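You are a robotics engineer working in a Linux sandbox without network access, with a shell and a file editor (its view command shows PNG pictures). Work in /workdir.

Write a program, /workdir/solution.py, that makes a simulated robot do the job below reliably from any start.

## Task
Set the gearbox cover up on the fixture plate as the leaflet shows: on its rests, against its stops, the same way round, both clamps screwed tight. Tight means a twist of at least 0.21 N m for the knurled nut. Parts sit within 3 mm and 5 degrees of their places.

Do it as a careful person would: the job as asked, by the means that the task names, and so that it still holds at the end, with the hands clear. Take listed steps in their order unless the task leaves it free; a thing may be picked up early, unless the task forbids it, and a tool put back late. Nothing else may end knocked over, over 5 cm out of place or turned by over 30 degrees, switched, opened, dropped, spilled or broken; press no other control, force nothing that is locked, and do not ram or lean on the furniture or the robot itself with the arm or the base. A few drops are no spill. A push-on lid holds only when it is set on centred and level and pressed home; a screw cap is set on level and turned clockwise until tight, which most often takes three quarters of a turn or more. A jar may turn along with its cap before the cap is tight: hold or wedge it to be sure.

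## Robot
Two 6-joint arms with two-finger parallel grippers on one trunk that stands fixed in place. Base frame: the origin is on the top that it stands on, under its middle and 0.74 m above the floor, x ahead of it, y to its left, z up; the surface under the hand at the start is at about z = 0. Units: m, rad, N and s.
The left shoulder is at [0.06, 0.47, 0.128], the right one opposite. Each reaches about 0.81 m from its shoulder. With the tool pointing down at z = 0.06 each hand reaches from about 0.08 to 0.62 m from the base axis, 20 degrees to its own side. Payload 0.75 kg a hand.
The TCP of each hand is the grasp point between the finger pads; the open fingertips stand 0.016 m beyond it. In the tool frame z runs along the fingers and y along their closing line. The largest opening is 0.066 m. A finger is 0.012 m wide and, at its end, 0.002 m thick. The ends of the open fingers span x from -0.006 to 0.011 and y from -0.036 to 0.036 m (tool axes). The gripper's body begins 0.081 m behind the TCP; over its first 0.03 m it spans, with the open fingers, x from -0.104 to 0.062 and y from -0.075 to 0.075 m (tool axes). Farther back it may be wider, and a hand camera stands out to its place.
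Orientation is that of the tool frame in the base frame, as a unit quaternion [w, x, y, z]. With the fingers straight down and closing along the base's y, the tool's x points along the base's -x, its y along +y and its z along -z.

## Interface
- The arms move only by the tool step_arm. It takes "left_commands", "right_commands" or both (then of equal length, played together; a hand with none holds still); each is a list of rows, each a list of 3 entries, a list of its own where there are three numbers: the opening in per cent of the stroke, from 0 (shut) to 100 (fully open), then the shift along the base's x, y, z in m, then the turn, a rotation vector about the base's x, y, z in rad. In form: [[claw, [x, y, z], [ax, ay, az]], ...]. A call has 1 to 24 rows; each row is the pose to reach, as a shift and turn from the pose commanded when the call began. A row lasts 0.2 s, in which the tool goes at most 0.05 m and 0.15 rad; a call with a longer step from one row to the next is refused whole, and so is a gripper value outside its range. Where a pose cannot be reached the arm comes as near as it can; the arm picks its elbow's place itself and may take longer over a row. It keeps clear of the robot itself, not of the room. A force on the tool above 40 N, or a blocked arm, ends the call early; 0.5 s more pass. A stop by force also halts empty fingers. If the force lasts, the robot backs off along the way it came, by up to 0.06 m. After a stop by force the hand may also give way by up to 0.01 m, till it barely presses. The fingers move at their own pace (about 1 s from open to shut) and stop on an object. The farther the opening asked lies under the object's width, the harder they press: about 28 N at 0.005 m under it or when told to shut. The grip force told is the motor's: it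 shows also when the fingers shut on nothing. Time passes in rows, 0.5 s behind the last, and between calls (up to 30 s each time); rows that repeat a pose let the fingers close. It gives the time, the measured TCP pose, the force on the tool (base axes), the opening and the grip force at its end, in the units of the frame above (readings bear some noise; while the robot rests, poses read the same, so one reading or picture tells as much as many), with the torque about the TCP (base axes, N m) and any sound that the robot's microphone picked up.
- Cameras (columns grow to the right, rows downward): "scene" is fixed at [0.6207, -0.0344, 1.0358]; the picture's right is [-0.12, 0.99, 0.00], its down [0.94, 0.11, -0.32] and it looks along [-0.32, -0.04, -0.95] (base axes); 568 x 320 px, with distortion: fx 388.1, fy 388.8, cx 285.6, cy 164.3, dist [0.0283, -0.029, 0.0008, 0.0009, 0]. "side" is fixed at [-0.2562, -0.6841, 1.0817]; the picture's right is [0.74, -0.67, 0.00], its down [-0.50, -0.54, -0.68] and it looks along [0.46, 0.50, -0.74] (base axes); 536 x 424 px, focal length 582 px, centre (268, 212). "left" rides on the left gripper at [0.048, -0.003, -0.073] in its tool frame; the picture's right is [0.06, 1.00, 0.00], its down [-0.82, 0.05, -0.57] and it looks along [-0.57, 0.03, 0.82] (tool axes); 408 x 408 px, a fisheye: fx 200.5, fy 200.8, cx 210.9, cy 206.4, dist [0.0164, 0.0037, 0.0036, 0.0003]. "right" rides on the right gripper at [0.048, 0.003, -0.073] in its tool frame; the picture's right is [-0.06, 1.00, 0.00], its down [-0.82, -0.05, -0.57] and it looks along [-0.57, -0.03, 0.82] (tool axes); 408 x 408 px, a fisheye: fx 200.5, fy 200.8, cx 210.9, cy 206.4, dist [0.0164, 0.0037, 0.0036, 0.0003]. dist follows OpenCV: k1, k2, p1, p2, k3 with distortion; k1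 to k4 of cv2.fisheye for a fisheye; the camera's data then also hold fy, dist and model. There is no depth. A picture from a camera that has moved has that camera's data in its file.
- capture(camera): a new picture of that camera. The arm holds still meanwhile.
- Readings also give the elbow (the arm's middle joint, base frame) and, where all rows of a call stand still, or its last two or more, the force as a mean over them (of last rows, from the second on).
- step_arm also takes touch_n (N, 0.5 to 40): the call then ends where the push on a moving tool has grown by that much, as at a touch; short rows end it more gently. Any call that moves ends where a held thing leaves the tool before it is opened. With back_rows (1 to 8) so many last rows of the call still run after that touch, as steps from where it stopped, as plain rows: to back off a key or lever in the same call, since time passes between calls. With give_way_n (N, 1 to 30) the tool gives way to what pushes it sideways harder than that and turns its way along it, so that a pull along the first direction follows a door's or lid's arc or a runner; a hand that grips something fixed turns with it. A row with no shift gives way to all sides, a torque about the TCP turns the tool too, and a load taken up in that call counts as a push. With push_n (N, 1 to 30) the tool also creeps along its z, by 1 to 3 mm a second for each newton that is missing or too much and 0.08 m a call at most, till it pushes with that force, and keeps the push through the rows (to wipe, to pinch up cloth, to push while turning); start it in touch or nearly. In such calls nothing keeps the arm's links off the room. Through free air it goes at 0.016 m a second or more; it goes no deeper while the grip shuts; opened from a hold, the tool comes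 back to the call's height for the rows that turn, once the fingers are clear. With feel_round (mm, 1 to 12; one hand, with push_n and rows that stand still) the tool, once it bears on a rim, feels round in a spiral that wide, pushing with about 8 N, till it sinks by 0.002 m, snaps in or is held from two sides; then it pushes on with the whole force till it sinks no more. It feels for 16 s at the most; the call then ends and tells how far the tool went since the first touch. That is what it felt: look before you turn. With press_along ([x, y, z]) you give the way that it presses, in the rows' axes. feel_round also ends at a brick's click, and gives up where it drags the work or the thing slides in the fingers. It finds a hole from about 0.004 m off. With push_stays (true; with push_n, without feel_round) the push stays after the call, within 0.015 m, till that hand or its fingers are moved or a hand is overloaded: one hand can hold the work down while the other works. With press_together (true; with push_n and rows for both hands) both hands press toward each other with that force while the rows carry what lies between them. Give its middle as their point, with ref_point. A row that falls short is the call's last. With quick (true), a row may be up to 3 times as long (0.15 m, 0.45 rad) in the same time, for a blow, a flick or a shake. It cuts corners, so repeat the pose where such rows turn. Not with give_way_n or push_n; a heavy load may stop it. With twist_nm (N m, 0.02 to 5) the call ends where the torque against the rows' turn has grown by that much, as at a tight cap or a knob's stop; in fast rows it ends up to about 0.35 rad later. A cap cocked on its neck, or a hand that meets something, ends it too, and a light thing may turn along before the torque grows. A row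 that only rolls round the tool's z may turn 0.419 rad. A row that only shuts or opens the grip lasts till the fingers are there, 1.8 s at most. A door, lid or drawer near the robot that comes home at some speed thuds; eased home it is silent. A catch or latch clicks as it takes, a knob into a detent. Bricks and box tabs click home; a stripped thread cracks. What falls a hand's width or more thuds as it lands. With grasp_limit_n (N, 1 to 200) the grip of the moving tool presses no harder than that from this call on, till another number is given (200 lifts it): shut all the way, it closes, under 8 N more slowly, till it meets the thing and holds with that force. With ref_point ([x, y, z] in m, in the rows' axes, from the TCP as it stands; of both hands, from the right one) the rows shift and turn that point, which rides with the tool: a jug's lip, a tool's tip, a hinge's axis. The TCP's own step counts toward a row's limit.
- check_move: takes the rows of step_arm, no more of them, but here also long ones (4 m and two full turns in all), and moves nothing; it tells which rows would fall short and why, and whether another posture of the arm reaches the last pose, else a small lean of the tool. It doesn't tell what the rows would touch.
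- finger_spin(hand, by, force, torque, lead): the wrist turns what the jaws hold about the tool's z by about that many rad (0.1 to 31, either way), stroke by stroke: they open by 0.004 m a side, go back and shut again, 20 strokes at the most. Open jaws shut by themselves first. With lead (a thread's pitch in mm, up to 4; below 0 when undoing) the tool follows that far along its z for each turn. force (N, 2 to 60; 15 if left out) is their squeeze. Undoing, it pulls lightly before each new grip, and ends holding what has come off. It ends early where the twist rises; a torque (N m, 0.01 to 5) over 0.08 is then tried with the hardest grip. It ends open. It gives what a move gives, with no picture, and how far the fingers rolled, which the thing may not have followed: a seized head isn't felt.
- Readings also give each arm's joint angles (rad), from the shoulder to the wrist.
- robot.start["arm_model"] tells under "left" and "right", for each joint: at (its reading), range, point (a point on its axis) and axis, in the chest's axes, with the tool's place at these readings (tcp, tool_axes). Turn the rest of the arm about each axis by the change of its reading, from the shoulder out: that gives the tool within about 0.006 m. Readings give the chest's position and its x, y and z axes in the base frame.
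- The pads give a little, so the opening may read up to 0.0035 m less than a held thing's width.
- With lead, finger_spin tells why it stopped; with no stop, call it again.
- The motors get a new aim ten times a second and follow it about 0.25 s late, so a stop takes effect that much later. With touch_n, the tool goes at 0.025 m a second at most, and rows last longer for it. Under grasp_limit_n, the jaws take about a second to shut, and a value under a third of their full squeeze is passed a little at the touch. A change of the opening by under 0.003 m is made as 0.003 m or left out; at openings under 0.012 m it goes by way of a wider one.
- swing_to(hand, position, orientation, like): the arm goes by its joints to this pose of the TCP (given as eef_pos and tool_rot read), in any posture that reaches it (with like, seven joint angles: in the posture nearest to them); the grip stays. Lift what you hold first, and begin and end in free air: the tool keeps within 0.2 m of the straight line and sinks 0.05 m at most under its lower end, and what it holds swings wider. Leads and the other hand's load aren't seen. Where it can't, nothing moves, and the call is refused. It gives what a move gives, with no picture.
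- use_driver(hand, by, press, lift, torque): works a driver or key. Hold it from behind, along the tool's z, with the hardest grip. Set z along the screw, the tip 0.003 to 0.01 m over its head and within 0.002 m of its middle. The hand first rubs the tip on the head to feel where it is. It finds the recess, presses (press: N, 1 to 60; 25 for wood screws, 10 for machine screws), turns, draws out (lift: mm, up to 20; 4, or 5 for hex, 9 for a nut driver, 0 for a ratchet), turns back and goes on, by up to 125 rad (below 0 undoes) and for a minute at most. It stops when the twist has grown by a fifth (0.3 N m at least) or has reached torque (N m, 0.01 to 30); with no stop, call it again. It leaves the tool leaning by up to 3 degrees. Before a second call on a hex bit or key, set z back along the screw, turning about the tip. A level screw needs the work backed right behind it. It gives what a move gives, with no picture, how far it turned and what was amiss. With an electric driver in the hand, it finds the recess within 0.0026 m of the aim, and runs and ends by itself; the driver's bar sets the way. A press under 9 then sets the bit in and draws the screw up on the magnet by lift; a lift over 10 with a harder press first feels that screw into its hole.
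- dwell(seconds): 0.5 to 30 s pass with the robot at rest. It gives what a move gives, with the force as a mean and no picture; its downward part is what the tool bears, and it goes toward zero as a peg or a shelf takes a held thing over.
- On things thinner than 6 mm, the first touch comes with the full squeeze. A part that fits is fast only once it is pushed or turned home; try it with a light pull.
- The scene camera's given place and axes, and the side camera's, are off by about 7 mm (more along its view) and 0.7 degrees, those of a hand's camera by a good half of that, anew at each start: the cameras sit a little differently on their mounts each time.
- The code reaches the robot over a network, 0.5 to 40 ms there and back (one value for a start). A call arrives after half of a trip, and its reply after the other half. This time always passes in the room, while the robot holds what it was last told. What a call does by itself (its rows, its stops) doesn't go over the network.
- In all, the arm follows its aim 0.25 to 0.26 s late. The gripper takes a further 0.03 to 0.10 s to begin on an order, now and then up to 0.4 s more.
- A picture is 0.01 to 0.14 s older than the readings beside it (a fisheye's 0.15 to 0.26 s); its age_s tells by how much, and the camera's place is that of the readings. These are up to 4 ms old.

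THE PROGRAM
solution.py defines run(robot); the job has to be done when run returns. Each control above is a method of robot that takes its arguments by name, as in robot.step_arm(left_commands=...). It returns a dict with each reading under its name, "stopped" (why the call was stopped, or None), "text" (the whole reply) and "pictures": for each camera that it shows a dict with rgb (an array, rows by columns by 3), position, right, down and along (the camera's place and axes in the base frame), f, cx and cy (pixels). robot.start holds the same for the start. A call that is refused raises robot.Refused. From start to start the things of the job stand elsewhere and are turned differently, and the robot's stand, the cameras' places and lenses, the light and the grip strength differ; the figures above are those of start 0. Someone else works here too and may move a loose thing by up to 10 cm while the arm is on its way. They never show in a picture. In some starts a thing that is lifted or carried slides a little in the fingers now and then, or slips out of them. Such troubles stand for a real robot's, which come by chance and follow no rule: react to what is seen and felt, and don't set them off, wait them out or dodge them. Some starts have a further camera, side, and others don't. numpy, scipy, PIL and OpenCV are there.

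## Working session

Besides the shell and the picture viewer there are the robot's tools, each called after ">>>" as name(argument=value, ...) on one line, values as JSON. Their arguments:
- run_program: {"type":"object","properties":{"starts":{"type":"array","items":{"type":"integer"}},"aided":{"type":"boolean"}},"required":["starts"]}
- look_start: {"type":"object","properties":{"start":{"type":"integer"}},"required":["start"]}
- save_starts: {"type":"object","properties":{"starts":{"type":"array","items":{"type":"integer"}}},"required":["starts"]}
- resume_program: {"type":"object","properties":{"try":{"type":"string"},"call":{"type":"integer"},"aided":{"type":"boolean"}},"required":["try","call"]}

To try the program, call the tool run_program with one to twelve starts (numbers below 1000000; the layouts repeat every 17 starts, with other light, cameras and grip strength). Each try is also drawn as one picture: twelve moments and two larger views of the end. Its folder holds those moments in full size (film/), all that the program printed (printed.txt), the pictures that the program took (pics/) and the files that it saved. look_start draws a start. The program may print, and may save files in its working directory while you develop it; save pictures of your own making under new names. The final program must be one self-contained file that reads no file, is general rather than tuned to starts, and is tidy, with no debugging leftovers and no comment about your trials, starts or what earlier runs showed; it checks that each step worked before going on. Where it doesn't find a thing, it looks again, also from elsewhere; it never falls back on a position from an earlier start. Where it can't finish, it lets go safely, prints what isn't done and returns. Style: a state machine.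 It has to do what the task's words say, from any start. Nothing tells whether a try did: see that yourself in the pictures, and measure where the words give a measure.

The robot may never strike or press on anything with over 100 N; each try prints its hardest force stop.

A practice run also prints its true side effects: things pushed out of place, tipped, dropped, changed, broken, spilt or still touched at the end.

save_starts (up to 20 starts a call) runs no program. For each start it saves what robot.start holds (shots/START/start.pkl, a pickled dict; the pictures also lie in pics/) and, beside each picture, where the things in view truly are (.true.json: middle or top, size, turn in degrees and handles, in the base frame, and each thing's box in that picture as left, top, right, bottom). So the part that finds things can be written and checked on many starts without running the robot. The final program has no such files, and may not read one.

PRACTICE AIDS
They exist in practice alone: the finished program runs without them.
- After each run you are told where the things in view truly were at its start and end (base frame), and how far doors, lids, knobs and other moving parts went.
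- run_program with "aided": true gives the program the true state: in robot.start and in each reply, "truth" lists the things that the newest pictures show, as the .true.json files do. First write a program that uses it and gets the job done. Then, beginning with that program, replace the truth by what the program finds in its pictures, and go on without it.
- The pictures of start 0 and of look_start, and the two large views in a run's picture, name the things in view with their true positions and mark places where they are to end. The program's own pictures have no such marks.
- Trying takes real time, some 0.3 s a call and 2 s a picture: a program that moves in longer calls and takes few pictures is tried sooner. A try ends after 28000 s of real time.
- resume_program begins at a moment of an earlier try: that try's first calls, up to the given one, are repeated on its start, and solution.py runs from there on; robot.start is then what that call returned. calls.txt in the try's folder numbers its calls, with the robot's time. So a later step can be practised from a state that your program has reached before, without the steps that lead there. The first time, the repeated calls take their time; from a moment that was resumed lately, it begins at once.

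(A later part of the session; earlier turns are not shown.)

```bash
cd /workdir; ls; wc -l src/*.py dev/*.py; cat src/a_base.py src/b_arm.py
```

```text
build.py
dev
pics
runs
sheet.py
shots
solution.py
src
start0
up.py
v
   181 src/a_base.py
   229 src/b_arm.py
    99 src/c_view.py
   136 src/d_plate.py
    76 src/e_parts.py
   166 src/f_match.py
   190 src/g_world.py
    26 dev/base.py
    31 dev/k0.py
    77 dev/k1.py
    39 dev/k2.py
    16 dev/lay.py
    53 dev/ld.py
  1077 dev/sol.py
    15 dev/t1.py
    24 dev/t10.py
     9 dev/t11.py
     9 dev/t12.py
    29 dev/t13.py
    15 dev/t14.py
     5 dev/t15.py
    12 dev/t2.py
    13 dev/t3.py
    29 dev/t4.py
    26 dev/t5.py
    25 dev/t6.py
    18 dev/t7.py
    16 dev/t8.py
    10 dev/t9.py
    20 dev/x1.py
    22 dev/x2.py
    58 dev/xall.py
    17 dev/xkin.py
    41 dev/xlib.py
  2809 total
"""Set the gearbox cover up on the fixture plate: rests, stops, cover, clamps, nuts.

The program is a state machine (class Job). It first calibrates both arms and their cameras on the
plate's grid of holes. From then on it looks, chooses the first step of the leaflet that is still
open, fetches a part for it, fits the part and checks the result.

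Lengths are in metres, angles in radians, and a pose is a 4 x 4 matrix in the base frame.
"""
import itertools
import math
from dataclasses import dataclass, field
from functools import cached_property

import cv2
import numpy as np
from scipy.optimize import least_squares

# ----------------------------------------------------------------------------------------------
# Geometry
# ----------------------------------------------------------------------------------------------

MM = 0.001
DEG = math.pi / 180
EX, EY, EZ = np.eye(3)
inv = np.linalg.inv
norm = np.linalg.norm


def unit(vector):
    return vector / (norm(vector, axis=-1, keepdims=True) + 1e-12)


def shift(*offset):
    """The pose that shifts by a vector, or by x, y and z."""
    pose = np.eye(4)
    pose[:3, 3] = np.ravel(offset)
    return pose


def turn(vector):
    """The pose that turns about the origin by a rotation vector."""
    pose = np.eye(4)
    pose[:3, :3] = cv2.Rodrigues(np.array(vector, float))[0]
    return pose


def turn_vector(pose):
    return cv2.Rodrigues(pose[:3, :3])[0].ravel()


def twist(vector):
    """The pose for six numbers: a shift and a rotation vector."""
    return shift(vector[:3]) @ turn(vector[3:])


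def untwist(pose):
    return np.r_[pose[:3, 3], turn_vector(pose)]


def difference(start, end):
    """The shift and the turn, along the base's axes, that lead from one pose to another."""
    return np.r_[end[:3, 3] - start[:3, 3], turn_vector(end @ inv(start))]


def displaced(pose, change):
    """The inverse of difference."""
    return shift(pose[:3, 3] + change[:3]) @ turn(change[3:]) @ shift(-pose[:3, 3]) @ pose


def carried(pose, points):
    """Points given in a pose's own frame, in the frame that the pose is given in."""
    return np.asarray(points) @ pose[:3, :3].T + pose[:3, 3]


def axes_pose(x, y, z, position):
    left, _, right = np.linalg.svd(np.column_stack([x, y, z]))
    pose = shift(position)
    pose[:3, :3] = left @ right
    return pose


def along_axis(axis, position):
    """A pose with the given z axis, for round things."""
    axis = unit(np.asarray(axis, float))
    side = unit(np.cross(EZ, axis)) if abs(axis[2]) < 0.95 else unit(np.cross(axis, EX))
    return axes_pose(np.cross(side, axis), side, axis, position)


def angle_between(first, second):
    return math.acos(np.clip(unit(first) @ unit(second), -1, 1))


def heading(pose):
    return math.atan2(pose[1, 0], pose[0, 0])


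def levelled(pose, height):
    return shift(pose[0, 3], pose[1, 3], height) @ turn(EZ * heading(pose))


def gauss_newton(residual, size, rounds=3):
    """The small vector that minimises a nearly linear residual."""
    vector = np.zeros(size)
    for _ in range(rounds):
        value = residual(vector)
        slope = np.column_stack([(residual(vector + 3e-5 * e) - value) / 3e-5 for e in np.eye(size)])
        vector = vector - np.linalg.solve(slope.T @ slope + 1e-6 * np.eye(size), slope.T @ value)
    return vector


@dataclass
class Solid:
    """A box, or a cylinder along its z, given by its middle and its half sizes."""
    pose: np.ndarray
    half: np.ndarray
    round: bool = False

    def placed(self, pose):
        return Solid(pose @ self.pose, self.half, self.round)

    def distance(self, points):
        """Signed distance of points from the surface."""
        local = np.abs((points - self.pose[:3, 3]) @ self.pose[:3, :3])
        if self.round:
            over = np.stack([np.hypot(local[..., 0], local[..., 1]), local[..., 2]], -1) - self.half[1:]
        else:
            over = local - self.half
        return norm(np.maximum(over, 0), axis=-1) + np.minimum(over.max(-1), 0)

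    def edges(self, eye, spacing):
        """Points on the edges and outlines that face an eye, and the edges' directions there."""
        eye, half, lines, points, tangents = carried(inv(self.pose), eye), self.half, [], [], []
        if self.round:
            around = np.linspace(0, 2 * math.pi, max(10, round(2 * math.pi * half[0] / spacing)), endpoint=False)
            radial = np.column_stack([np.cos(around), np.sin(around), 0 * around])
            for end in (1, -1) if half[2] else (1,):
                shown = radial[(radial @ eye > half[0]) | (end * eye[2] > half[2]) | (half[2] == 0)]
                points.append(shown * half[0] + end * half[2] * EZ)
                tangents.append(shown[:, [1, 0, 2]] * [-1, 1, 0])
            if norm(eye[:2]) > half[0]:
                bearings = math.atan2(eye[1], eye[0]) + math.acos(half[0] / norm(eye[:2])) * np.array([1, -1])
                lines = [(2, half[0] * np.array([math.cos(b), math.sin(b), 0])) for b in bearings]
        else:
            for axis, signs in itertools.product(range(3), itertools.product((1, -1), repeat=2)):
                corner = np.insert(signs, axis, 0)
                if (corner * eye > half).any():
                    lines.append((axis, corner * half))
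        for axis, middle in lines:
            steps = np.linspace(-1, 1, round(2 * half[axis] / spacing) + 2)[1:-1, None]
            points.append(middle + steps * half[axis] * np.eye(3)[axis])
            tangents.append(np.ones_like(steps) * np.eye(3)[axis])
        return carried(self.pose, np.vstack(points)), np.vstack(tangents) @ self.pose[:3, :3].T

    def skin(self, spacing):
        """Points all over the surface."""
        ticks = [np.linspace(-h, h, math.ceil(2 * h / spacing) + 1) for h in self.half]
        if self.round:
            around = np.linspace(0, 2 * math.pi, math.ceil(2 * math.pi * self.half[0] / spacing) + 4)
            points = [(self.half[0] * math.cos(a), self.half[0] * math.sin(a), z)
                      for a in around for z in ticks[2]]
        else:
            points = [p for p in itertools.product(*ticks) if np.isclose(np.abs(p), self.half).any()]
        return carried(self.pose, points)


def box(x, y, z):
    """A box from its ranges in millimetres."""
    ranges = np.array([x, y, z]) * MM
    return Solid(shift(ranges.mean(1)), np.ptp(ranges, axis=1) / 2)


def cylinder(diameter, z, at=(0, 0)):
    """An upright cylinder from its diameter, its range of z and its place, in millimetres."""
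    half = np.array([diameter, diameter, z[1] - z[0]]) * MM / 2
    return Solid(shift(np.array([*at, np.mean(z)]) * MM), half, True)


class Setback(Exception):
    """A step did not work out; the job recovers and tries again."""


# ----------------------------------------------------------------------------------------------
# Arms
# ----------------------------------------------------------------------------------------------

SHOULDER = np.array([0.06, 0.47, 0.1282])
ELBOW_OFFSET, LINK, HAND_LENGTH = 0.05955, 0.3, 0.1998
JOINT_LOW = np.array([-3.0, -1.7, 0.45, -3.0, 0.25, -3.0])
JOINT_HIGH = np.array([3.0, 1.17, 3.0, 3.0, 2.14, 3.0])
LEVER = np.array([0.5, 0.5, 0.35, 0.2, 0.2, 0.05])  # about how far a joint moves the fingers per radian
STROKE = 0.066
# Typical errors of the joint readings, of the place of an arm's foot, and of its camera's mount.
BUILD_ERRORS = np.r_[np.array([0.5, 0.5, 0.5, 3, 3, 3]) * DEG,
                     np.array([7, 7, 2]) * MM, [0.5 * DEG] * 3, np.array([4, 4, 6]) * MM, [0.5 * DEG] * 3]

# Sections of a finger in the tool frame, in millimetres: z, lowest x, highest x, thickness.
FINGER = np.array([[16.5, -2.5, 7, 2], [0, -7.5, 11, 7], [-40, -20, 22, 20], [-57, -25, 27, 29],
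                   [-81, -25, 27, 29]]) * MM
HAND_BODY = [box((-30, 32), (-75, 75), (-111, -81)), box((-104, -30), (-23, 23), (-135, -88)),
             box((32, 62), (-16, 16), (-105, -73)), cylinder(90, (-240, -111))]
BODY_POINTS = np.vstack([solid.skin(12 * MM) for solid in HAND_BODY])


def within_limits(joints):
    return bool((joints > JOINT_LOW).all() and (joints < JOINT_HIGH).all())


def finger_sections(opening, side, depths):
    """The four corners of one finger (side is 1 or -1) at each of some values of the tool's z."""
    low, high, thick = (np.interp(-depths, -FINGER[:, 0], FINGER[:, k]) for k in (1, 2, 3))
    corners = [(x, side * (opening / 2 + y), depths) for x in (low, high) for y in (0 * thick, thick)]
    return np.array(corners).transpose(2, 0, 1)


def finger_points(opening):
    depths = np.r_[16.5:-20:-4, -20:-82:-8] * MM
    corners = np.vstack([finger_sections(opening, side, depths) for side in (1, -1)])
    return np.vstack([corners, (corners + corners[:, [2, 3, 0, 1]]) / 2,
                      (corners + corners[:, [1, 0, 3, 2]]) / 2]).reshape(-1, 3)


def quaternion_pose(quaternion, position):
    w, vector = quaternion[0], np.array(quaternion[1:])
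    return shift(position) @ turn(unit(vector) * 2 * math.atan2(norm(vector), w))


def pose_quaternion(pose):
    vector = turn_vector(pose)
    return [math.cos(norm(vector) / 2), *(unit(vector) * math.sin(norm(vector) / 2)).tolist()]


class Link:
    """The connection to the robot, with the latest readings of both arms."""

    def __init__(self, robot):
        self.robot = robot
        self.readings = robot.start

    def call(self, control, **arguments):
        try:
            self.readings = getattr(self.robot, control)(**arguments)
        except self.robot.Refused as refusal:
            raise Setback(f"{control} was refused: {refusal}") from refusal
        return self.readings


class Arm:
    """One arm. Its poses are true ones: the readings are corrected by the calibration, which gives
    an offset for each joint, the true place of the arm's foot, and the camera's mount.

    Friction makes each joint trail its aim by an amount that depends on the way it turns. The arm
    keeps learning these amounts and lets the aims lead by them.
    """

    def __init__(self, link, name):
        self.link, self.name = link, name
        self.side = 1 if name == "left" else -1
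        self.shoulder = SHOULDER * [1, self.side, 1]
        self.nominal_mount = inv(self.read_pose()) @ picture_pose(link.robot.start["pictures"][name])
        self.adjust(np.zeros(len(BUILD_ERRORS)))
        self.lead = np.array([[3.5, -4, 3, 6, 6, 6], [-3.5, -35, -11, -6, -6, -6]]) * 1e-3
        self.cast = np.zeros(2, np.float32)   # the tint that the camera gives to grey things
        self.aim = None
        self.opening = STROKE

    # Kinematics

    def adjust(self, calibration):
        """Take a calibration, given in multiples of the typical errors."""
        errors = calibration * BUILD_ERRORS
        self.offset = errors[:6]
        self.foot = shift(self.shoulder) @ twist(errors[6:12]) @ shift(-self.shoulder)
        self.mount = self.nominal_mount @ twist(errors[12:])

    def nominal_pose(self, joints):
        swivel = turn(EZ * joints[0])
        forearm = swivel @ turn(EY * (joints[1] + joints[2]))
        elbow = carried(swivel @ turn(EY * joints[1]), [ELBOW_OFFSET, 0, LINK])
        wrist = turn(EZ * joints[3]) @ turn(EY * joints[4]) @ turn(EZ * joints[5])
        return shift(self.shoulder + elbow) @ forearm @ shift(EZ * LINK) @ wrist @ shift(EZ * HAND_LENGTH)

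    def nominal_joints(self, pose):
        x, y, z = pose[:3, 3] - pose[:3, 2] * HAND_LENGTH - self.shoulder
        upper, slant = math.hypot(ELBOW_OFFSET, LINK), math.atan2(ELBOW_OFFSET, LINK)
        bend = math.acos(min(1.0, (x * x + y * y + z * z - upper ** 2 - LINK ** 2) / (2 * upper * LINK)))
        swivel = math.atan2(y, x)
        lean = (math.atan2(math.hypot(x, y), z) - slant
                - math.atan2(LINK * math.sin(bend), upper + LINK * math.cos(bend)))
        wrist = (turn(EZ * swivel) @ turn(EY * (lean + bend + slant))).T @ pose
        return np.array([swivel, lean, bend + slant, math.atan2(wrist[1, 2], wrist[0, 2]),
                         math.acos(np.clip(wrist[2, 2], -1, 1)), math.atan2(wrist[2, 1], -wrist[2, 0])])

    def forward(self, joints):
        return self.foot @ self.nominal_pose(joints + self.offset)

    def inverse(self, pose):
        return self.nominal_joints(inv(self.foot) @ pose) - self.offset

    def strain(self, pose):
        """0 for an easy posture, 1 or more near the limits, infinite out of reach."""
        joints = self.inverse(pose)
        if not within_limits(joints):
            return math.inf
        near = [(1.15 - joints[2]) / 0.45, (abs(joints[3]) - 1.8) / 0.9, (abs(joints[5]) - 2.4) / 0.4,
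                (0.9 - joints[4]) / 0.5, (joints[4] - 1.9) / 0.2, (joints[1] - 0.95) / 0.2]
        return float((np.maximum(near, 0) ** 2).sum())

    def line(self, start, end, spacing=20 * MM):
        """Joint values along a straight way, or None where the arm cannot follow it."""
        change = difference(start, end)
        count = max(1, math.ceil(max(norm(change[:3]), norm(change[3:]) * 0.25) / spacing))
        path = np.array([self.inverse(displaced(start, change * k / count)) for k in range(count + 1)])
        smooth = np.abs(np.diff(path, axis=0)).max() < 0.6
        return list(path[1:]) if smooth and all(map(within_limits, path[1:])) else None

    # Readings

    def reading(self, name):
        return self.link.readings[f"{self.name}_{name}"]

    def read_pose(self):
        return quaternion_pose(self.reading("tool_rot"), self.reading("eef_pos"))

    @property
    def joints(self):
        return self.nominal_joints(self.read_pose())

    @property
    def pose(self):
        return self.forward(self.joints)

    @property
    def width(self):
        return self.reading("width")

    def look(self):
        picture = self.link.robot.capture(camera=self.name)["pictures"][self.name]
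        return View(picture, self)

    # Motion

    def play(self, aims, **options):
        """Run through commanded poses, in as many rows and calls as that takes. Tells of a stop."""
        poses, last = [], self.aim
        for aim in aims:
            change = difference(last, aim)
            count = max(1, math.ceil(max(norm(change[:3]) / 0.045, norm(change[3:]) / 0.14)))
            poses += [displaced(last, change * (k + 1) / count) for k in range(count)]
            last = aim
        claw = float(np.clip(100 * self.opening / STROKE, 0, 100))
        while poses:
            changes = [difference(self.aim, pose) for pose in poses[:24]]
            count = next((k for k, change in enumerate(changes) if norm(change[3:]) > 2.5), len(changes))
            rows = [[claw, change[:3].tolist(), change[3:].tolist()] for change in changes[:count]]
            stopped = self.link.call("step_arm", **{f"{self.name}_commands": rows}, **options)["stopped"]
            if stopped:
                self.aim = self.read_pose()
                return stopped
            self.aim, poses = poses[count - 1], poses[count:]
        return None

    def follow(self, path, learn=True, **options):
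        """Go through joint values, with the aims leading against friction. Tells of a stop."""
        at, aim = self.joints, self.nominal_joints(self.aim)
        way, aims = np.zeros(6), []
        for joints in path:
            moves = np.abs(joints - at) * LEVER > 0.25 * MM
            way = np.where(moves, np.sign(joints - at), way)
            at = np.where(moves, joints, at)
            aim = np.where(moves, at + np.where(way > 0, *self.lead), aim)
            aims.append(self.nominal_pose(aim))
        stopped = self.play(aims + aims[-1:], **options)
        if learn and not stopped:
            found = aim - self.joints
            for row, sign in enumerate((1, -1)):
                change = np.clip(found - self.lead[row], -0.008, 0.008)
                self.lead[row] += 0.6 * change * (way == sign)
        return stopped

    def go(self, path, **options):
        if path is None:
            raise Setback(f"the {self.name} arm cannot follow a planned way")
        stopped = self.follow(path, **options)
        if stopped:
            raise Setback(f"the {self.name} arm was stopped: {stopped}")

    def move(self, pose, spacing=20 * MM, **options):
        self.go(self.line(self.pose, pose, spacing), **options)

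    def settle(self, pose, tolerance=0.5 * MM, spacing=10 * MM):
        """Move to a pose in free air, and correct till the fingers are there."""
        for _ in range(5):
            self.move(pose, spacing)
            miss = difference(self.pose, pose)
            if norm(miss[:3] * [1, 1, 0.6]) < tolerance:
                break
        return miss

    def grip(self, opening, **options):
        """Set the fingers' opening and wait till they are there."""
        self.opening = opening
        return self.play([self.aim] * 3, **options)

    def anchor(self):
        """In free air: make the commanded pose a known one."""
        self.aim = self.nominal_pose(self.joints + self.lead.mean(0))
        self.link.call("swing_to", hand=self.name, position=self.aim[:3, 3].tolist(),
                       orientation=pose_quaternion(self.aim))
```

```bash
cd /workdir; cat src/c_view.py src/d_plate.py
```

```text
# ----------------------------------------------------------------------------------------------
# Pictures
# ----------------------------------------------------------------------------------------------

def picture_pose(picture):
    return axes_pose(picture["right"], picture["down"], picture["along"], picture["position"])


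def sample(image, pixels):
    """Bilinear samples of an image at an array of pixel positions; 0 outside it."""
    flat = pixels.reshape(-1, pixels.shape[-2], 2).astype(np.float32)
    return cv2.remap(image, flat, None, cv2.INTER_LINEAR).reshape(pixels.shape[:-1] + image.shape[2:])


def grid(x_range, y_range, spacing, height=0.0):
    x, y = np.meshgrid(np.arange(*x_range, spacing), np.arange(*y_range, spacing))
    return np.stack([x, y, np.full_like(x, height)], -1)


class View:
    """A picture of a hand's fisheye camera, and where it was taken from."""

    def __init__(self, picture, arm):
        self.rgb = picture["rgb"].astype(np.float32)
        self.gray = self.rgb.mean(2)
        self.focal = np.array([picture["f"], picture["fy"]])
        self.centre = np.array([picture["cx"], picture["cy"]])
        self.warp = np.r_[picture["dist"][::-1], 1.0]
        self.joints = arm.nominal_joints(picture_pose(picture) @ inv(arm.nominal_mount))
        self.tool = arm.forward(self.joints)
        self.pose = self.tool @ arm.mount
        self.free = self.unhidden(arm.width)
        logs = np.log(self.rgb + 12)
        self.tint = logs[..., [0, 2]] - logs[..., 1:2] - arm.cast
        self.tone = np.dstack([self.gray, self.rgb[..., [0, 2]] - self.rgb[..., 1:2]])
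        self.level = cv2.GaussianBlur(self.gray, (0, 0), 4) + 25

    @cached_property
    def edges(self):
        """The structure tensor of brightness and colour: its entries xx, xy and yy."""
        soft = cv2.GaussianBlur(self.tone, (0, 0), 0.6)
        across, down = (cv2.Scharr(soft, cv2.CV_32F, dx, 1 - dx) / (32 * self.level[..., None]) for dx in (1, 0))
        return np.dstack([(across * across).sum(2), (across * down).sum(2), (down * down).sum(2)])

    @cached_property
    def colours(self):
        """For each material, how much each pixel looks like it, from 0 to 1."""
        def ramp(values, none, full):
            return np.clip((values - none) / (full - none), 0, 1).astype(np.float32)

        red, blue = self.tint[..., 0], self.tint[..., 1]
        lit = ramp(self.gray, 25, 45)
        return {"red": ramp(red, 0.35, 0.65),
                "brass": ramp(blue, -0.28, -0.52) * ramp(red, 0.6, 0.45) * lit,
                "grey": ramp(np.hypot(red, blue), 0.2, 0.07) * lit,
                "blue": ramp(red, -0.15, -0.33) * ramp(blue, 0.05, 0.2),
                "wood": ramp(blue, -0.05, -0.13) * ramp(red, 0.35, 0.25) * lit}

    def unhidden(self, opening):
        """1 where the picture shows the room rather than the hand itself or the lens's rim."""
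        free = np.zeros(self.gray.shape, np.uint8)
        cv2.circle(free, tuple(self.centre.astype(int).tolist()), 222, 1, -1)
        free[:2] = free[-2:] = free[:, :2] = free[:, -2:] = 0
        for side in (1, -1):
            sections = finger_sections(opening, side, np.linspace(16.5, -60, 12) * MM)
            corners = self.project(carried(self.tool, sections))
            for pair in zip(corners, corners[1:]):
                cv2.fillConvexPoly(free, cv2.convexHull(np.vstack(pair).round().astype(np.int32)), 0)
        return free.astype(np.float32)

    def pixels(self, local):
        """Pixel positions of points in the camera's frame."""
        across = np.hypot(local[..., 0], local[..., 1]) + 1e-12
        angle = np.minimum(np.arctan2(across, local[..., 2]), 1.7)
        scale = angle * np.polyval(self.warp, angle * angle) / across
        return local[..., :2] * scale[..., None] * self.focal + self.centre

    def project(self, points):
        return self.pixels((points - self.pose[:3, 3]) @ self.pose[:3, :3])

    def local_rays(self, pixels):
        plane = (np.asarray(pixels, float) - self.centre) / self.focal
        angle = radius = norm(plane, axis=-1, keepdims=True) + 1e-12
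        for _ in range(5):
            angle = radius / np.polyval(self.warp, angle * angle)
        return np.concatenate([plane * np.sin(angle) / radius, np.cos(angle)], -1)

    def rays(self, pixels):
        return self.local_rays(pixels) @ self.pose[:3, :3].T

    def ground(self, pixels, height):
        """Where the rays through some pixels meet a level plane."""
        rays = self.rays(pixels)
        return self.pose[:3, 3] + rays * (self.pose[2, 3] - height) / np.maximum(-rays[..., 2:], 1e-3)

    def shows(self, points):
        return sample(self.free, self.project(np.atleast_2d(points))) > 0.99


# ----------------------------------------------------------------------------------------------
# The fixture plate. Its frame lies in the middle of its top; x runs from column 1 to 9, y from
# row A to F.
# ----------------------------------------------------------------------------------------------

PITCH = 25 * MM
BOARD_TOP, PLATE_TOP = 12 * MM, 34 * MM
PLATE_HALF = np.array([122, 84]) * MM
REST_HOLES, STOP_HOLES, STUD_HOLES = ("C3", "C7", "D5"), ("D2", "E3", "E7"), ("B3", "B7")
HOLE_NAMES = [row + column for row in "ABCDEF" for column in "123456789"]


def hole(name):
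    return np.array([int(name[1]) - 5, "ABCDEF".index(name[0]) - 2.5, 0]) * PITCH


HOLES = np.array([hole(name) for name in HOLE_NAMES])
LETTERING = np.array([(x, -75 * MM, 0) for x in HOLES[:9, 0]] + [(-112 * MM, y, 0) for y in HOLES[::9, 1]])
LETTER_PATCH = grid((-3 * MM, 3.1 * MM), (-3 * MM, 3.1 * MM), MM).reshape(-1, 3)
RIM = np.array([(x, side * PLATE_HALF[1], 0, 0, side, 0) for x in np.linspace(-0.115, 0.115, 24) for side in (1, -1)]
               + [(side * PLATE_HALF[0], y, 0, side, 0, 0) for y in np.linspace(-0.078, 0.078, 16) for side in (1, -1)])


@dataclass
class PlateSighting:
    pose: np.ndarray    # as seen from the view's pose; it may be a little out of level
    holes: np.ndarray   # the holes that were measured, in the plate's frame
    pixels: np.ndarray  # and where they are in the picture


def fit_points(view, pose, points, pixels, rounds=3):
    """The pose that brings points onto their pixels, and the remaining errors."""
    weights = np.ones((len(points), 1))
    for _ in range(rounds):
        def residual(change):
            seen = view.project(carried(pose @ twist(change), points))
            return np.r_[((seen - pixels) * weights).ravel(), change * [30, 30, 30, 10, 10, 10]]
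        pose = pose @ twist(gauss_newton(residual, 6, 1))
        errors = norm(view.project(carried(pose, points)) - pixels, axis=1)
        weights = 1 / np.hypot(1, errors[:, None] / max(0.5, np.median(errors)))
    return pose, errors


def hole_lattice(view, near):
    """A pose on the lattice of holes around a point, and the lattice points that show a hole."""
    ground = grid((near[0] - 0.22, near[0] + 0.22), (near[1] - 0.22, near[1] + 0.22), MM, PLATE_TOP)
    pixels = view.project(ground)
    top = cv2.GaussianBlur(sample(view.gray, pixels), (0, 0), 1.3)
    ring = cv2.circle(np.zeros((17, 17), np.uint8), (8, 8), 8, 1)
    low, high = cv2.erode(top, ring), cv2.dilate(top, ring)
    spots = ((top == cv2.erode(top, np.ones((13, 13)))) & (top < 0.85 * low) & (high < 1.5 * low) & (low < 180)
             & (sample(view.free, pixels) > 0.99))
    points, pixels = ground[spots], pixels[spots]
    steps = points[:, None] - points
    neighbours = np.abs(norm(steps, axis=2) - PITCH) < 4 * MM
    if neighbours.sum() < 12:
        return None
    bearing = np.arctan2(steps[..., 1], steps[..., 0])
    yaw = np.angle(np.exp(4j * bearing[neighbours]).sum()) / 4
    square = neighbours & (np.cos(4 * (bearing - yaw)) > 0.8)
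    seed = np.argmax(square.sum(1) + 0.2 * square @ square.sum(1) - norm(points - view.pose[:3, 3], axis=1))
    pose = shift(points[seed]) @ turn(EZ * yaw)
    for radius, tolerance in ((40, 4), (60, 4), (85, 4), (120, 4), (250, 2.5), (250, 2.5)):
        eye, rays = carried(inv(pose), view.pose[:3, 3]), view.rays(pixels) @ pose[:3, :3]
        hits = eye - rays * eye[2] / rays[:, 2:]
        nodes = np.round(hits / PITCH) * PITCH
        good = (norm(hits - nodes, axis=1) < tolerance * MM) & (norm(nodes, axis=1) < radius * MM)
        if good.sum() < 4:
            return None
        pose, _ = fit_points(view, pose, nodes[good], pixels[good])
    return pose, nodes[good]


def plate_doubts(view, pose, shade):
    """How much in a view speaks against the plate's rim and white lettering being at a pose."""
    def probe(points):
        pixels = view.project(carried(pose, points))
        return sample(view.gray, pixels) / shade, sample(view.free, pixels) > 0.99

    def plate_like(points):
        level, shown = probe(points)
        return (level > 0.6) & (level < 1.4), shown

    inside, shown_inside = plate_like(RIM[:, :3] - 3 * MM * RIM[:, 3:])
    outside, shown_outside = plate_like(RIM[:, :3] + 12 * MM * RIM[:, 3:])
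    marks, shown = probe(LETTERING[:, None] + LETTER_PATCH)
    lettered = marks.max(1) > 1.25 * marks.min(1)
    return ((shown_inside & ~inside).sum() + 0.6 * (shown_outside & outside).sum()
            + np.where(lettered, -1, 2)[shown.all(1)].sum())


def measure_plate(view, pose):
    """Refine a pose of the plate on the centres of its holes."""
    patch = grid((-8 * MM, 8.1 * MM), (-8 * MM, 8.1 * MM), 0.5 * MM).reshape(-1, 3)
    radius = norm(patch, axis=1)
    for _ in range(2):
        pixels = view.project(carried(pose, HOLES[:, None] + patch))
        shade = sample(view.gray, pixels)
        ring = shade[:, (radius > 6 * MM) & (radius < 8 * MM)]
        low, level, high = np.percentile(ring, (5, 50, 95), axis=1)
        darkest = shade[:, radius < 3 * MM].min(1)
        dark = np.clip((level[:, None] - shade) / (level - darkest + 2)[:, None] * 2 - 0.5, 0, 1) * (radius < 5.5 * MM)
        facing = unit(view.pose[:3, 3] - carried(pose, HOLES)) @ pose[:3, 2]
        good = ((high - low < 0.3 * level) & (darkest < 0.7 * level) & (dark.sum(1) > 32) & (dark.sum(1) < 200)
                & (facing > 0.45) & (sample(view.free, pixels).min(1) > 0.99))
        if good.sum() < 8:
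            return None
        centres = HOLES[good] + dark[good] @ patch / dark[good].sum(1, keepdims=True)
        holes, pixels = HOLES[good] - 0.7 * MM * EZ, view.project(carried(pose, centres))
        pose, errors = fit_points(view, pose, holes, pixels)
    good = errors < 1.0
    return PlateSighting(pose, holes[good], pixels[good]) if good.sum() >= max(8, 0.75 * len(good)) else None


def find_plate(view, expected=None):
    """Find the plate in a view. An expected pose is favoured where the view leaves doubt."""
    near = view.ground(view.centre, PLATE_TOP) if expected is None else expected[:3, 3]
    lattice = hole_lattice(view, near)
    if lattice is None:
        return None
    origin, nodes = lattice
    shade = np.median(sample(view.gray, view.project(carried(origin, nodes + 7 * MM * EX))))
    readings = []
    for quarter, seed in itertools.product(range(4), HOLES):
        layout = turn(EZ * quarter * math.pi / 2) @ shift(-seed)
        strays = (np.abs(carried(inv(layout), nodes)[:, :2]) > PLATE_HALF - 10 * MM).any(1).sum()
        if strays <= 2 + 0.1 * len(nodes):
            pose = origin @ layout
            familiar = expected is not None and norm(difference(expected, pose) * [1, 1, 0, 0, 0, 0.1]) < 6 * MM
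            readings.append((plate_doubts(view, pose, shade) + 3 * strays - 15 * familiar, pose))
    readings.sort(key=lambda reading: reading[0])
    if not readings or (len(readings) > 1 and readings[0][0] > readings[1][0] - 8):
        return None
    return measure_plate(view, readings[0][1])
```

```bash
cd /workdir; cat src/e_parts.py src/f_match.py
```

```text
# ----------------------------------------------------------------------------------------------
# The things on the table. Each part's z points up when it is fitted. A pin's frame lies under its
# head, that of all else in the underside; cover and clamps are fitted with the plate's axes.
# ----------------------------------------------------------------------------------------------

@dataclass(eq=False)
class Kind:
    name: str
    colour: str
    solids: list                                # the main body comes first
    marks: list = field(default_factory=list)   # further edges that show: holes and spots
    spacing: float = 2.5 * MM                   # of the points in its outline
    count: int = 1
    least_score: float = 0.3                    # of a match that is believed

    @cached_property
    def skin(self):
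        return np.vstack([solid.skin(2 * self.spacing) for solid in self.solids])

    @property
    def round(self):
        return self.solids[0].round

    @property
    def middle(self):
        return self.solids[0].pose[:3, 3]


def circle(diameter, z, at=(0, 0)):
    return cylinder(diameter, (z, z), at)


PEG = 10 * MM
REST = Kind("rest", "brass", [cylinder(15.5, (0, 16)), cylinder(6, (-10, 0))], count=3)
STOP = Kind("stop", "red", [cylinder(18.2, (0, 32)), cylinder(6, (-10, 0))], count=3)
COVER = Kind("cover", "grey", [box((-64.7, 64.7), (-27, 27), (0, 18)), cylinder(31, (18, 26), at=(17, 0))],
             [circle(19, 26, at=(17, 0))] + [circle(6, 18, at=(x, y)) for x in (-58.5, 58.5) for y in (-21, 21)],
             spacing=4 * MM)
CLAMP = Kind("clamp", "blue", [box((-9, 9), (-29.5, 26), (34, 42)), box((-9, 9), (-29.5, -20), (0, 34))],
             [circle(9, 42)], spacing=3 * MM, count=2)
NUT = Kind("nut", "grey", [cylinder(26.4, (7, 15)), cylinder(16, (0, 7))], [circle(8.5, 15), circle(8.5, 0)],
           count=2)

BOARD = Kind("board", "wood", [box((-160, 160), (-350, 350), (0, 12))]
             + [cylinder(18, (12, 23), at=(x, y)) for x in (-45, 20) for y in (175, 230, 285)], spacing=8 * MM)
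HOLDER = Kind("clamp holder", "grey", [box((-40, 40), (-65, 65), (0, 8))]
              + [cylinder(6, (8, 48), at=(0, y)) for y in (-40, 40)]
              + [box((12, 26), (y - 9, y + 9), (8, 42)) for y in (-40, 40)], spacing=5 * MM)
LEAFLET_LEAN = turn(EY * 25 * DEG)
LEAFLET = Kind("leaflet", "grey", [box((0, 1), (-210, 210), (0, 292)).placed(LEAFLET_LEAN)], spacing=10 * MM)
PLATE = Kind("plate", "grey", [box((-122, 122), (-84, 84), (-22, 0))]
             + [cylinder(7, (0, 61), hole(name)[:2] / MM) for name in STUD_HOLES])


@dataclass(eq=False)
class Thing:
    kind: Kind
    pose: np.ndarray
    score: float = 0.0   # how well it matched the pictures

    @property
    def middle(self):
        return carried(self.pose, self.kind.middle)

    @property
    def tilt(self):
        return angle_between(self.pose[:3, 2], EZ)

    @property
    def solids(self):
        return [solid.placed(self.pose) for solid in self.kind.solids]

    def overlaps(self, other):
        return min(self.solids[0].distance(other.middle), other.solids[0].distance(self.middle)) < 3 * MM


# ----------------------------------------------------------------------------------------------
# Finding things: their edges, drawn into several views, are matched with the edges seen there
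# ----------------------------------------------------------------------------------------------

SIGHT_STEPS = np.array([1, 2.5, 5, 8, 12, 17, 24, 32, 44])[:, None, None] * MM
# How far a thing may well be from where it is supposed: along the base's axes, and about them.
FREE = np.r_[[20 * MM] * 3, [30 * DEG] * 3]
LYING = np.r_[20 * MM, 20 * MM, 1.5 * MM, [10 * DEG] * 3]
STANDING = np.r_[20 * MM, 20 * MM, 0.8 * MM, 0.02 * DEG, 0.02 * DEG, 30 * DEG]


class Outline:
    """The edges of a thing as a view would show them."""

    def __init__(self, thing, view):
        kind, self.view = thing.kind, view
        eye = carried(inv(thing.pose), view.pose[:3, 3])
        points, tangents = map(np.vstack, zip(*(solid.edges(eye, kind.spacing) for solid in kind.solids + kind.marks)))
        sight = points + SIGHT_STEPS * unit(eye - points)
        bare = np.min([solid.distance(sight).min(0) for solid in kind.solids], axis=0) > -0.3 * MM
        points, tangents = carried(thing.pose, points[bare]), tangents[bare] @ thing.pose[:3, :3].T
        shown = view.shows(points)
        self.share = shown.mean()
        points, tangents = points[shown], tangents[shown]
        self.pixels = view.project(points)
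        # How the pixels move with a shift of the thing, and with a turn about its middle.
        self.slide = (view.project(points[:, None] + MM * np.eye(3)) - self.pixels[:, None]) / MM
        self.normals = unit((tangents[:, None] @ self.slide)[:, 0, ::-1] * [1, -1])
        push = (self.slide @ self.normals[..., None])[..., 0]
        self.slopes = np.hstack([push, np.cross(points - thing.middle, push)])

    def support(self, shifts):
        """For each shift of the thing, the sum over the points of how clearly an edge runs there."""
        xx, xy, yy = np.moveaxis(sample(self.view.edges, self.pixels + np.tensordot(shifts, self.slide, (1, 1))), -1, 0)
        x, y = self.normals.T
        return (((xx - yy) * (x * x - y * y) + 4 * xy * x * y) / (xx + yy + 0.025 ** 2)).sum(1)

    def offsets(self, reach):
        """How far along its normal the nearest clear edge lies from each point, and its weight."""
        steps = np.arange(-4.5, 4.6, 0.5)
        tones = sample(self.view.tone, self.pixels[:, None] + steps[:, None] * self.normals[:, None])
        change = norm(tones[:, 3:] - tones[:, :-3], axis=2) / sample(self.view.level, self.pixels)[:, None]
        steps = steps[:-3] + 0.75
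        before, peak, after = change[:, :-2], change[:, 1:-1], change[:, 2:]
        merit = ((peak >= before) & (peak >= after)) * peak / (peak + 0.1) * np.exp(-0.5 * (steps[1:-1] / reach) ** 2)
        best = np.arange(len(merit)), merit.argmax(1)
        fraction = (after - before)[best] / (2 * (2 * peak - before - after)[best] + 1e-6)
        return steps[1:-1][best[1]] + 0.5 * np.clip(fraction, -0.5, 0.5), merit[best] ** 2 * min(1.0, 25 / len(merit))


def outlines(thing, views):
    near = [view for view in views if unit(thing.middle - view.pose[:3, 3]) @ view.pose[:3, 2] > 0.1]
    return [outline for outline in (Outline(thing, view) for view in near) if len(outline.pixels) >= 8]


def edge_scores(lines, shifts):
    return sum(line.support(shifts) for line in lines) / sum(len(line.pixels) / line.share ** 0.5 for line in lines)


def colour_share(thing, views):
    """How much of the main body has its kind's colour."""
    body = thing.solids[0]
    points = carried(body.pose, np.array(list(itertools.product((-0.55, 0, 0.55), repeat=3))) * body.half)
    found = np.concatenate([sample(view.colours[thing.kind.colour], view.project(points))[view.shows(points)]
                            for view in views])
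    return found.mean() if len(found) else 0.0


def refined(thing, views, freedom):
    """Draw a thing onto the nearest edges. Freedom says how far it may well be off in each way."""
    start, kind, score = thing.pose @ shift(thing.kind.middle), thing.kind, 0.0
    stiffness = np.diag(1 / freedom ** 2)
    if kind.round:
        stiffness[3:, 3:] += np.outer(start[:3, 2], start[:3, 2]) / DEG ** 2
    pose = start
    for reach in (2.5, 2, 1.5, 1.2, 1, 1):
        lines = outlines(Thing(kind, pose @ shift(-kind.middle)), views)
        if not lines:
            return Thing(kind, thing.pose)
        offsets, weights = map(np.concatenate, zip(*(line.offsets(reach) for line in lines)))
        slopes, gone, step = np.vstack([line.slopes for line in lines]), difference(start, pose), np.zeros(6)
        for _ in range(3):
            trust = slopes.T * weights / (1 + ((offsets - slopes @ step) / (0.6 * reach)) ** 2)
            step = np.linalg.solve(trust @ slopes + stiffness, trust @ offsets - stiffness @ gone)
        pose, score = displaced(pose, step), edge_scores(lines, step[None, :3])[0]
    thing = Thing(kind, pose @ shift(-kind.middle))
    thing.score = score * min(1.0, 0.3 + 2 * colour_share(thing, views))
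    return thing


def best_match(kind, poses, views, radius, step=1.3 * MM, keep=5):
    """The best fit of a thing to views, starting from poses that may be off by a radius on the level."""
    shifts = grid((-radius, radius + 1e-6), (-radius, radius + 1e-6), step).reshape(-1, 3)
    rough = []
    for pose in poses:
        lines = outlines(Thing(kind, pose), views)
        if lines:
            scores = edge_scores(lines, shifts)
            rough.append(Thing(kind, shift(shifts[scores.argmax()]) @ pose, scores.max()))
    rough.sort(key=lambda thing: -thing.score)
    fits = [refined(thing, views, STANDING if abs(thing.pose[2, 2]) > 0.999 else LYING) for thing in rough[:keep]]
    return max(fits, key=lambda thing: thing.score, default=None)


def attitudes(kind):
    """The ways in which a part may lie."""
    def all_round(count, *tilts):
        return [turn(EZ * 2 * math.pi * k / count) @ turn(tilt) for tilt in tilts for k in range(count)]

    if kind is COVER:
        return all_round(48, 0 * EY)
    if kind is CLAMP:
        return all_round(24, 0 * EY, 90 * DEG * EY, -90 * DEG * EY, 180 * DEG * EY)
    leaning = all_round(12, 30 * DEG * EY, 58 * DEG * EY, 135 * DEG * EY) if kind is NUT else []
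    return all_round(1, 0 * EY, 180 * DEG * EY) + all_round(16, 90 * DEG * EY) + leaning


def resting_poses(kind, place, floors):
    """A part in each attitude on each floor, with its middle over a place."""
    poses = []
    for attitude, floor in itertools.product(attitudes(kind), floors):
        middle = carried(attitude, kind.middle)
        poses.append(shift(*place[:2] - middle[:2], floor - carried(attitude, kind.skin)[:, 2].min()) @ attitude)
    return poses


def best_views(views, place, count=4):
    showing = [view for view in views if view.shows(place + grid((-0.008, 0.01), (-0.008, 0.01), 0.008)).mean() > 0.7]
    return sorted(showing, key=lambda view: norm(view.pose[:3, 3] - place))[:count]


def colour_map(views, colour, ground):
    """How much a level grid of points shows a colour, as a mean over the views that see them."""
    total, weight = np.zeros((2,) + ground.shape[:2], np.float32)
    for view in views:
        pixels, distance = view.project(ground), norm(ground - view.pose[:3, 3], axis=2)
        trust = sample(view.free, pixels) * (distance < 0.42) * (0.25 / distance) ** 3
        total += trust * sample(view.colours[colour], pixels)
        weight += trust
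    return total / (weight + 0.02)


def footprint_kernels(kind, spacing):
    """Filters that answer to a part's main body seen from above, against its surroundings."""
    body = Solid(np.eye(4), kind.solids[0].half, kind.round)
    reach = math.ceil((norm(body.half) + 9 * MM) / spacing) * spacing
    cells = grid((-reach, reach + 1e-6), (-reach, reach + 1e-6), spacing)
    for attitude in attitudes(kind):
        if attitude[2, 2] > -0.01 and attitude[0, 1] <= 0:
            off = np.min([body.placed(attitude).distance(cells + z * MM * EZ) for z in (-6, -3, 0, 3, 6)], axis=0)
            inside, around = off < -MM, (off > 2 * MM) & (off < 9 * MM)
            yield (inside / inside.sum() - around / around.sum()).astype(np.float32)


def colour_spots(kind, views, region):
    """Places where the views agree on a patch of a part's colour and shape, the clearest first."""
    ground, kernels = grid(*region, 2 * MM), list(footprint_kernels(kind, 2 * MM))
    heights = np.array([10, 21, 32, 44, 57]) * MM
    maps = [colour_map(views, kind.colour, ground + height * EZ) for height in heights]
    layers = [np.max([cv2.filter2D(shown, -1, kernel) for kernel in kernels], axis=0) for shown in maps]
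    best, span = np.max(layers, axis=0), 2 * round(max(kind.solids[0].half) / (2.5 * MM)) + 1
    peaks = (best == cv2.dilate(best, np.ones((span, span)))) & (best > 0.25)
    spots = ground[peaks] + heights[np.argmax(layers, axis=0)[peaks], None] * EZ
    return spots[np.argsort(-best[peaks])]
```

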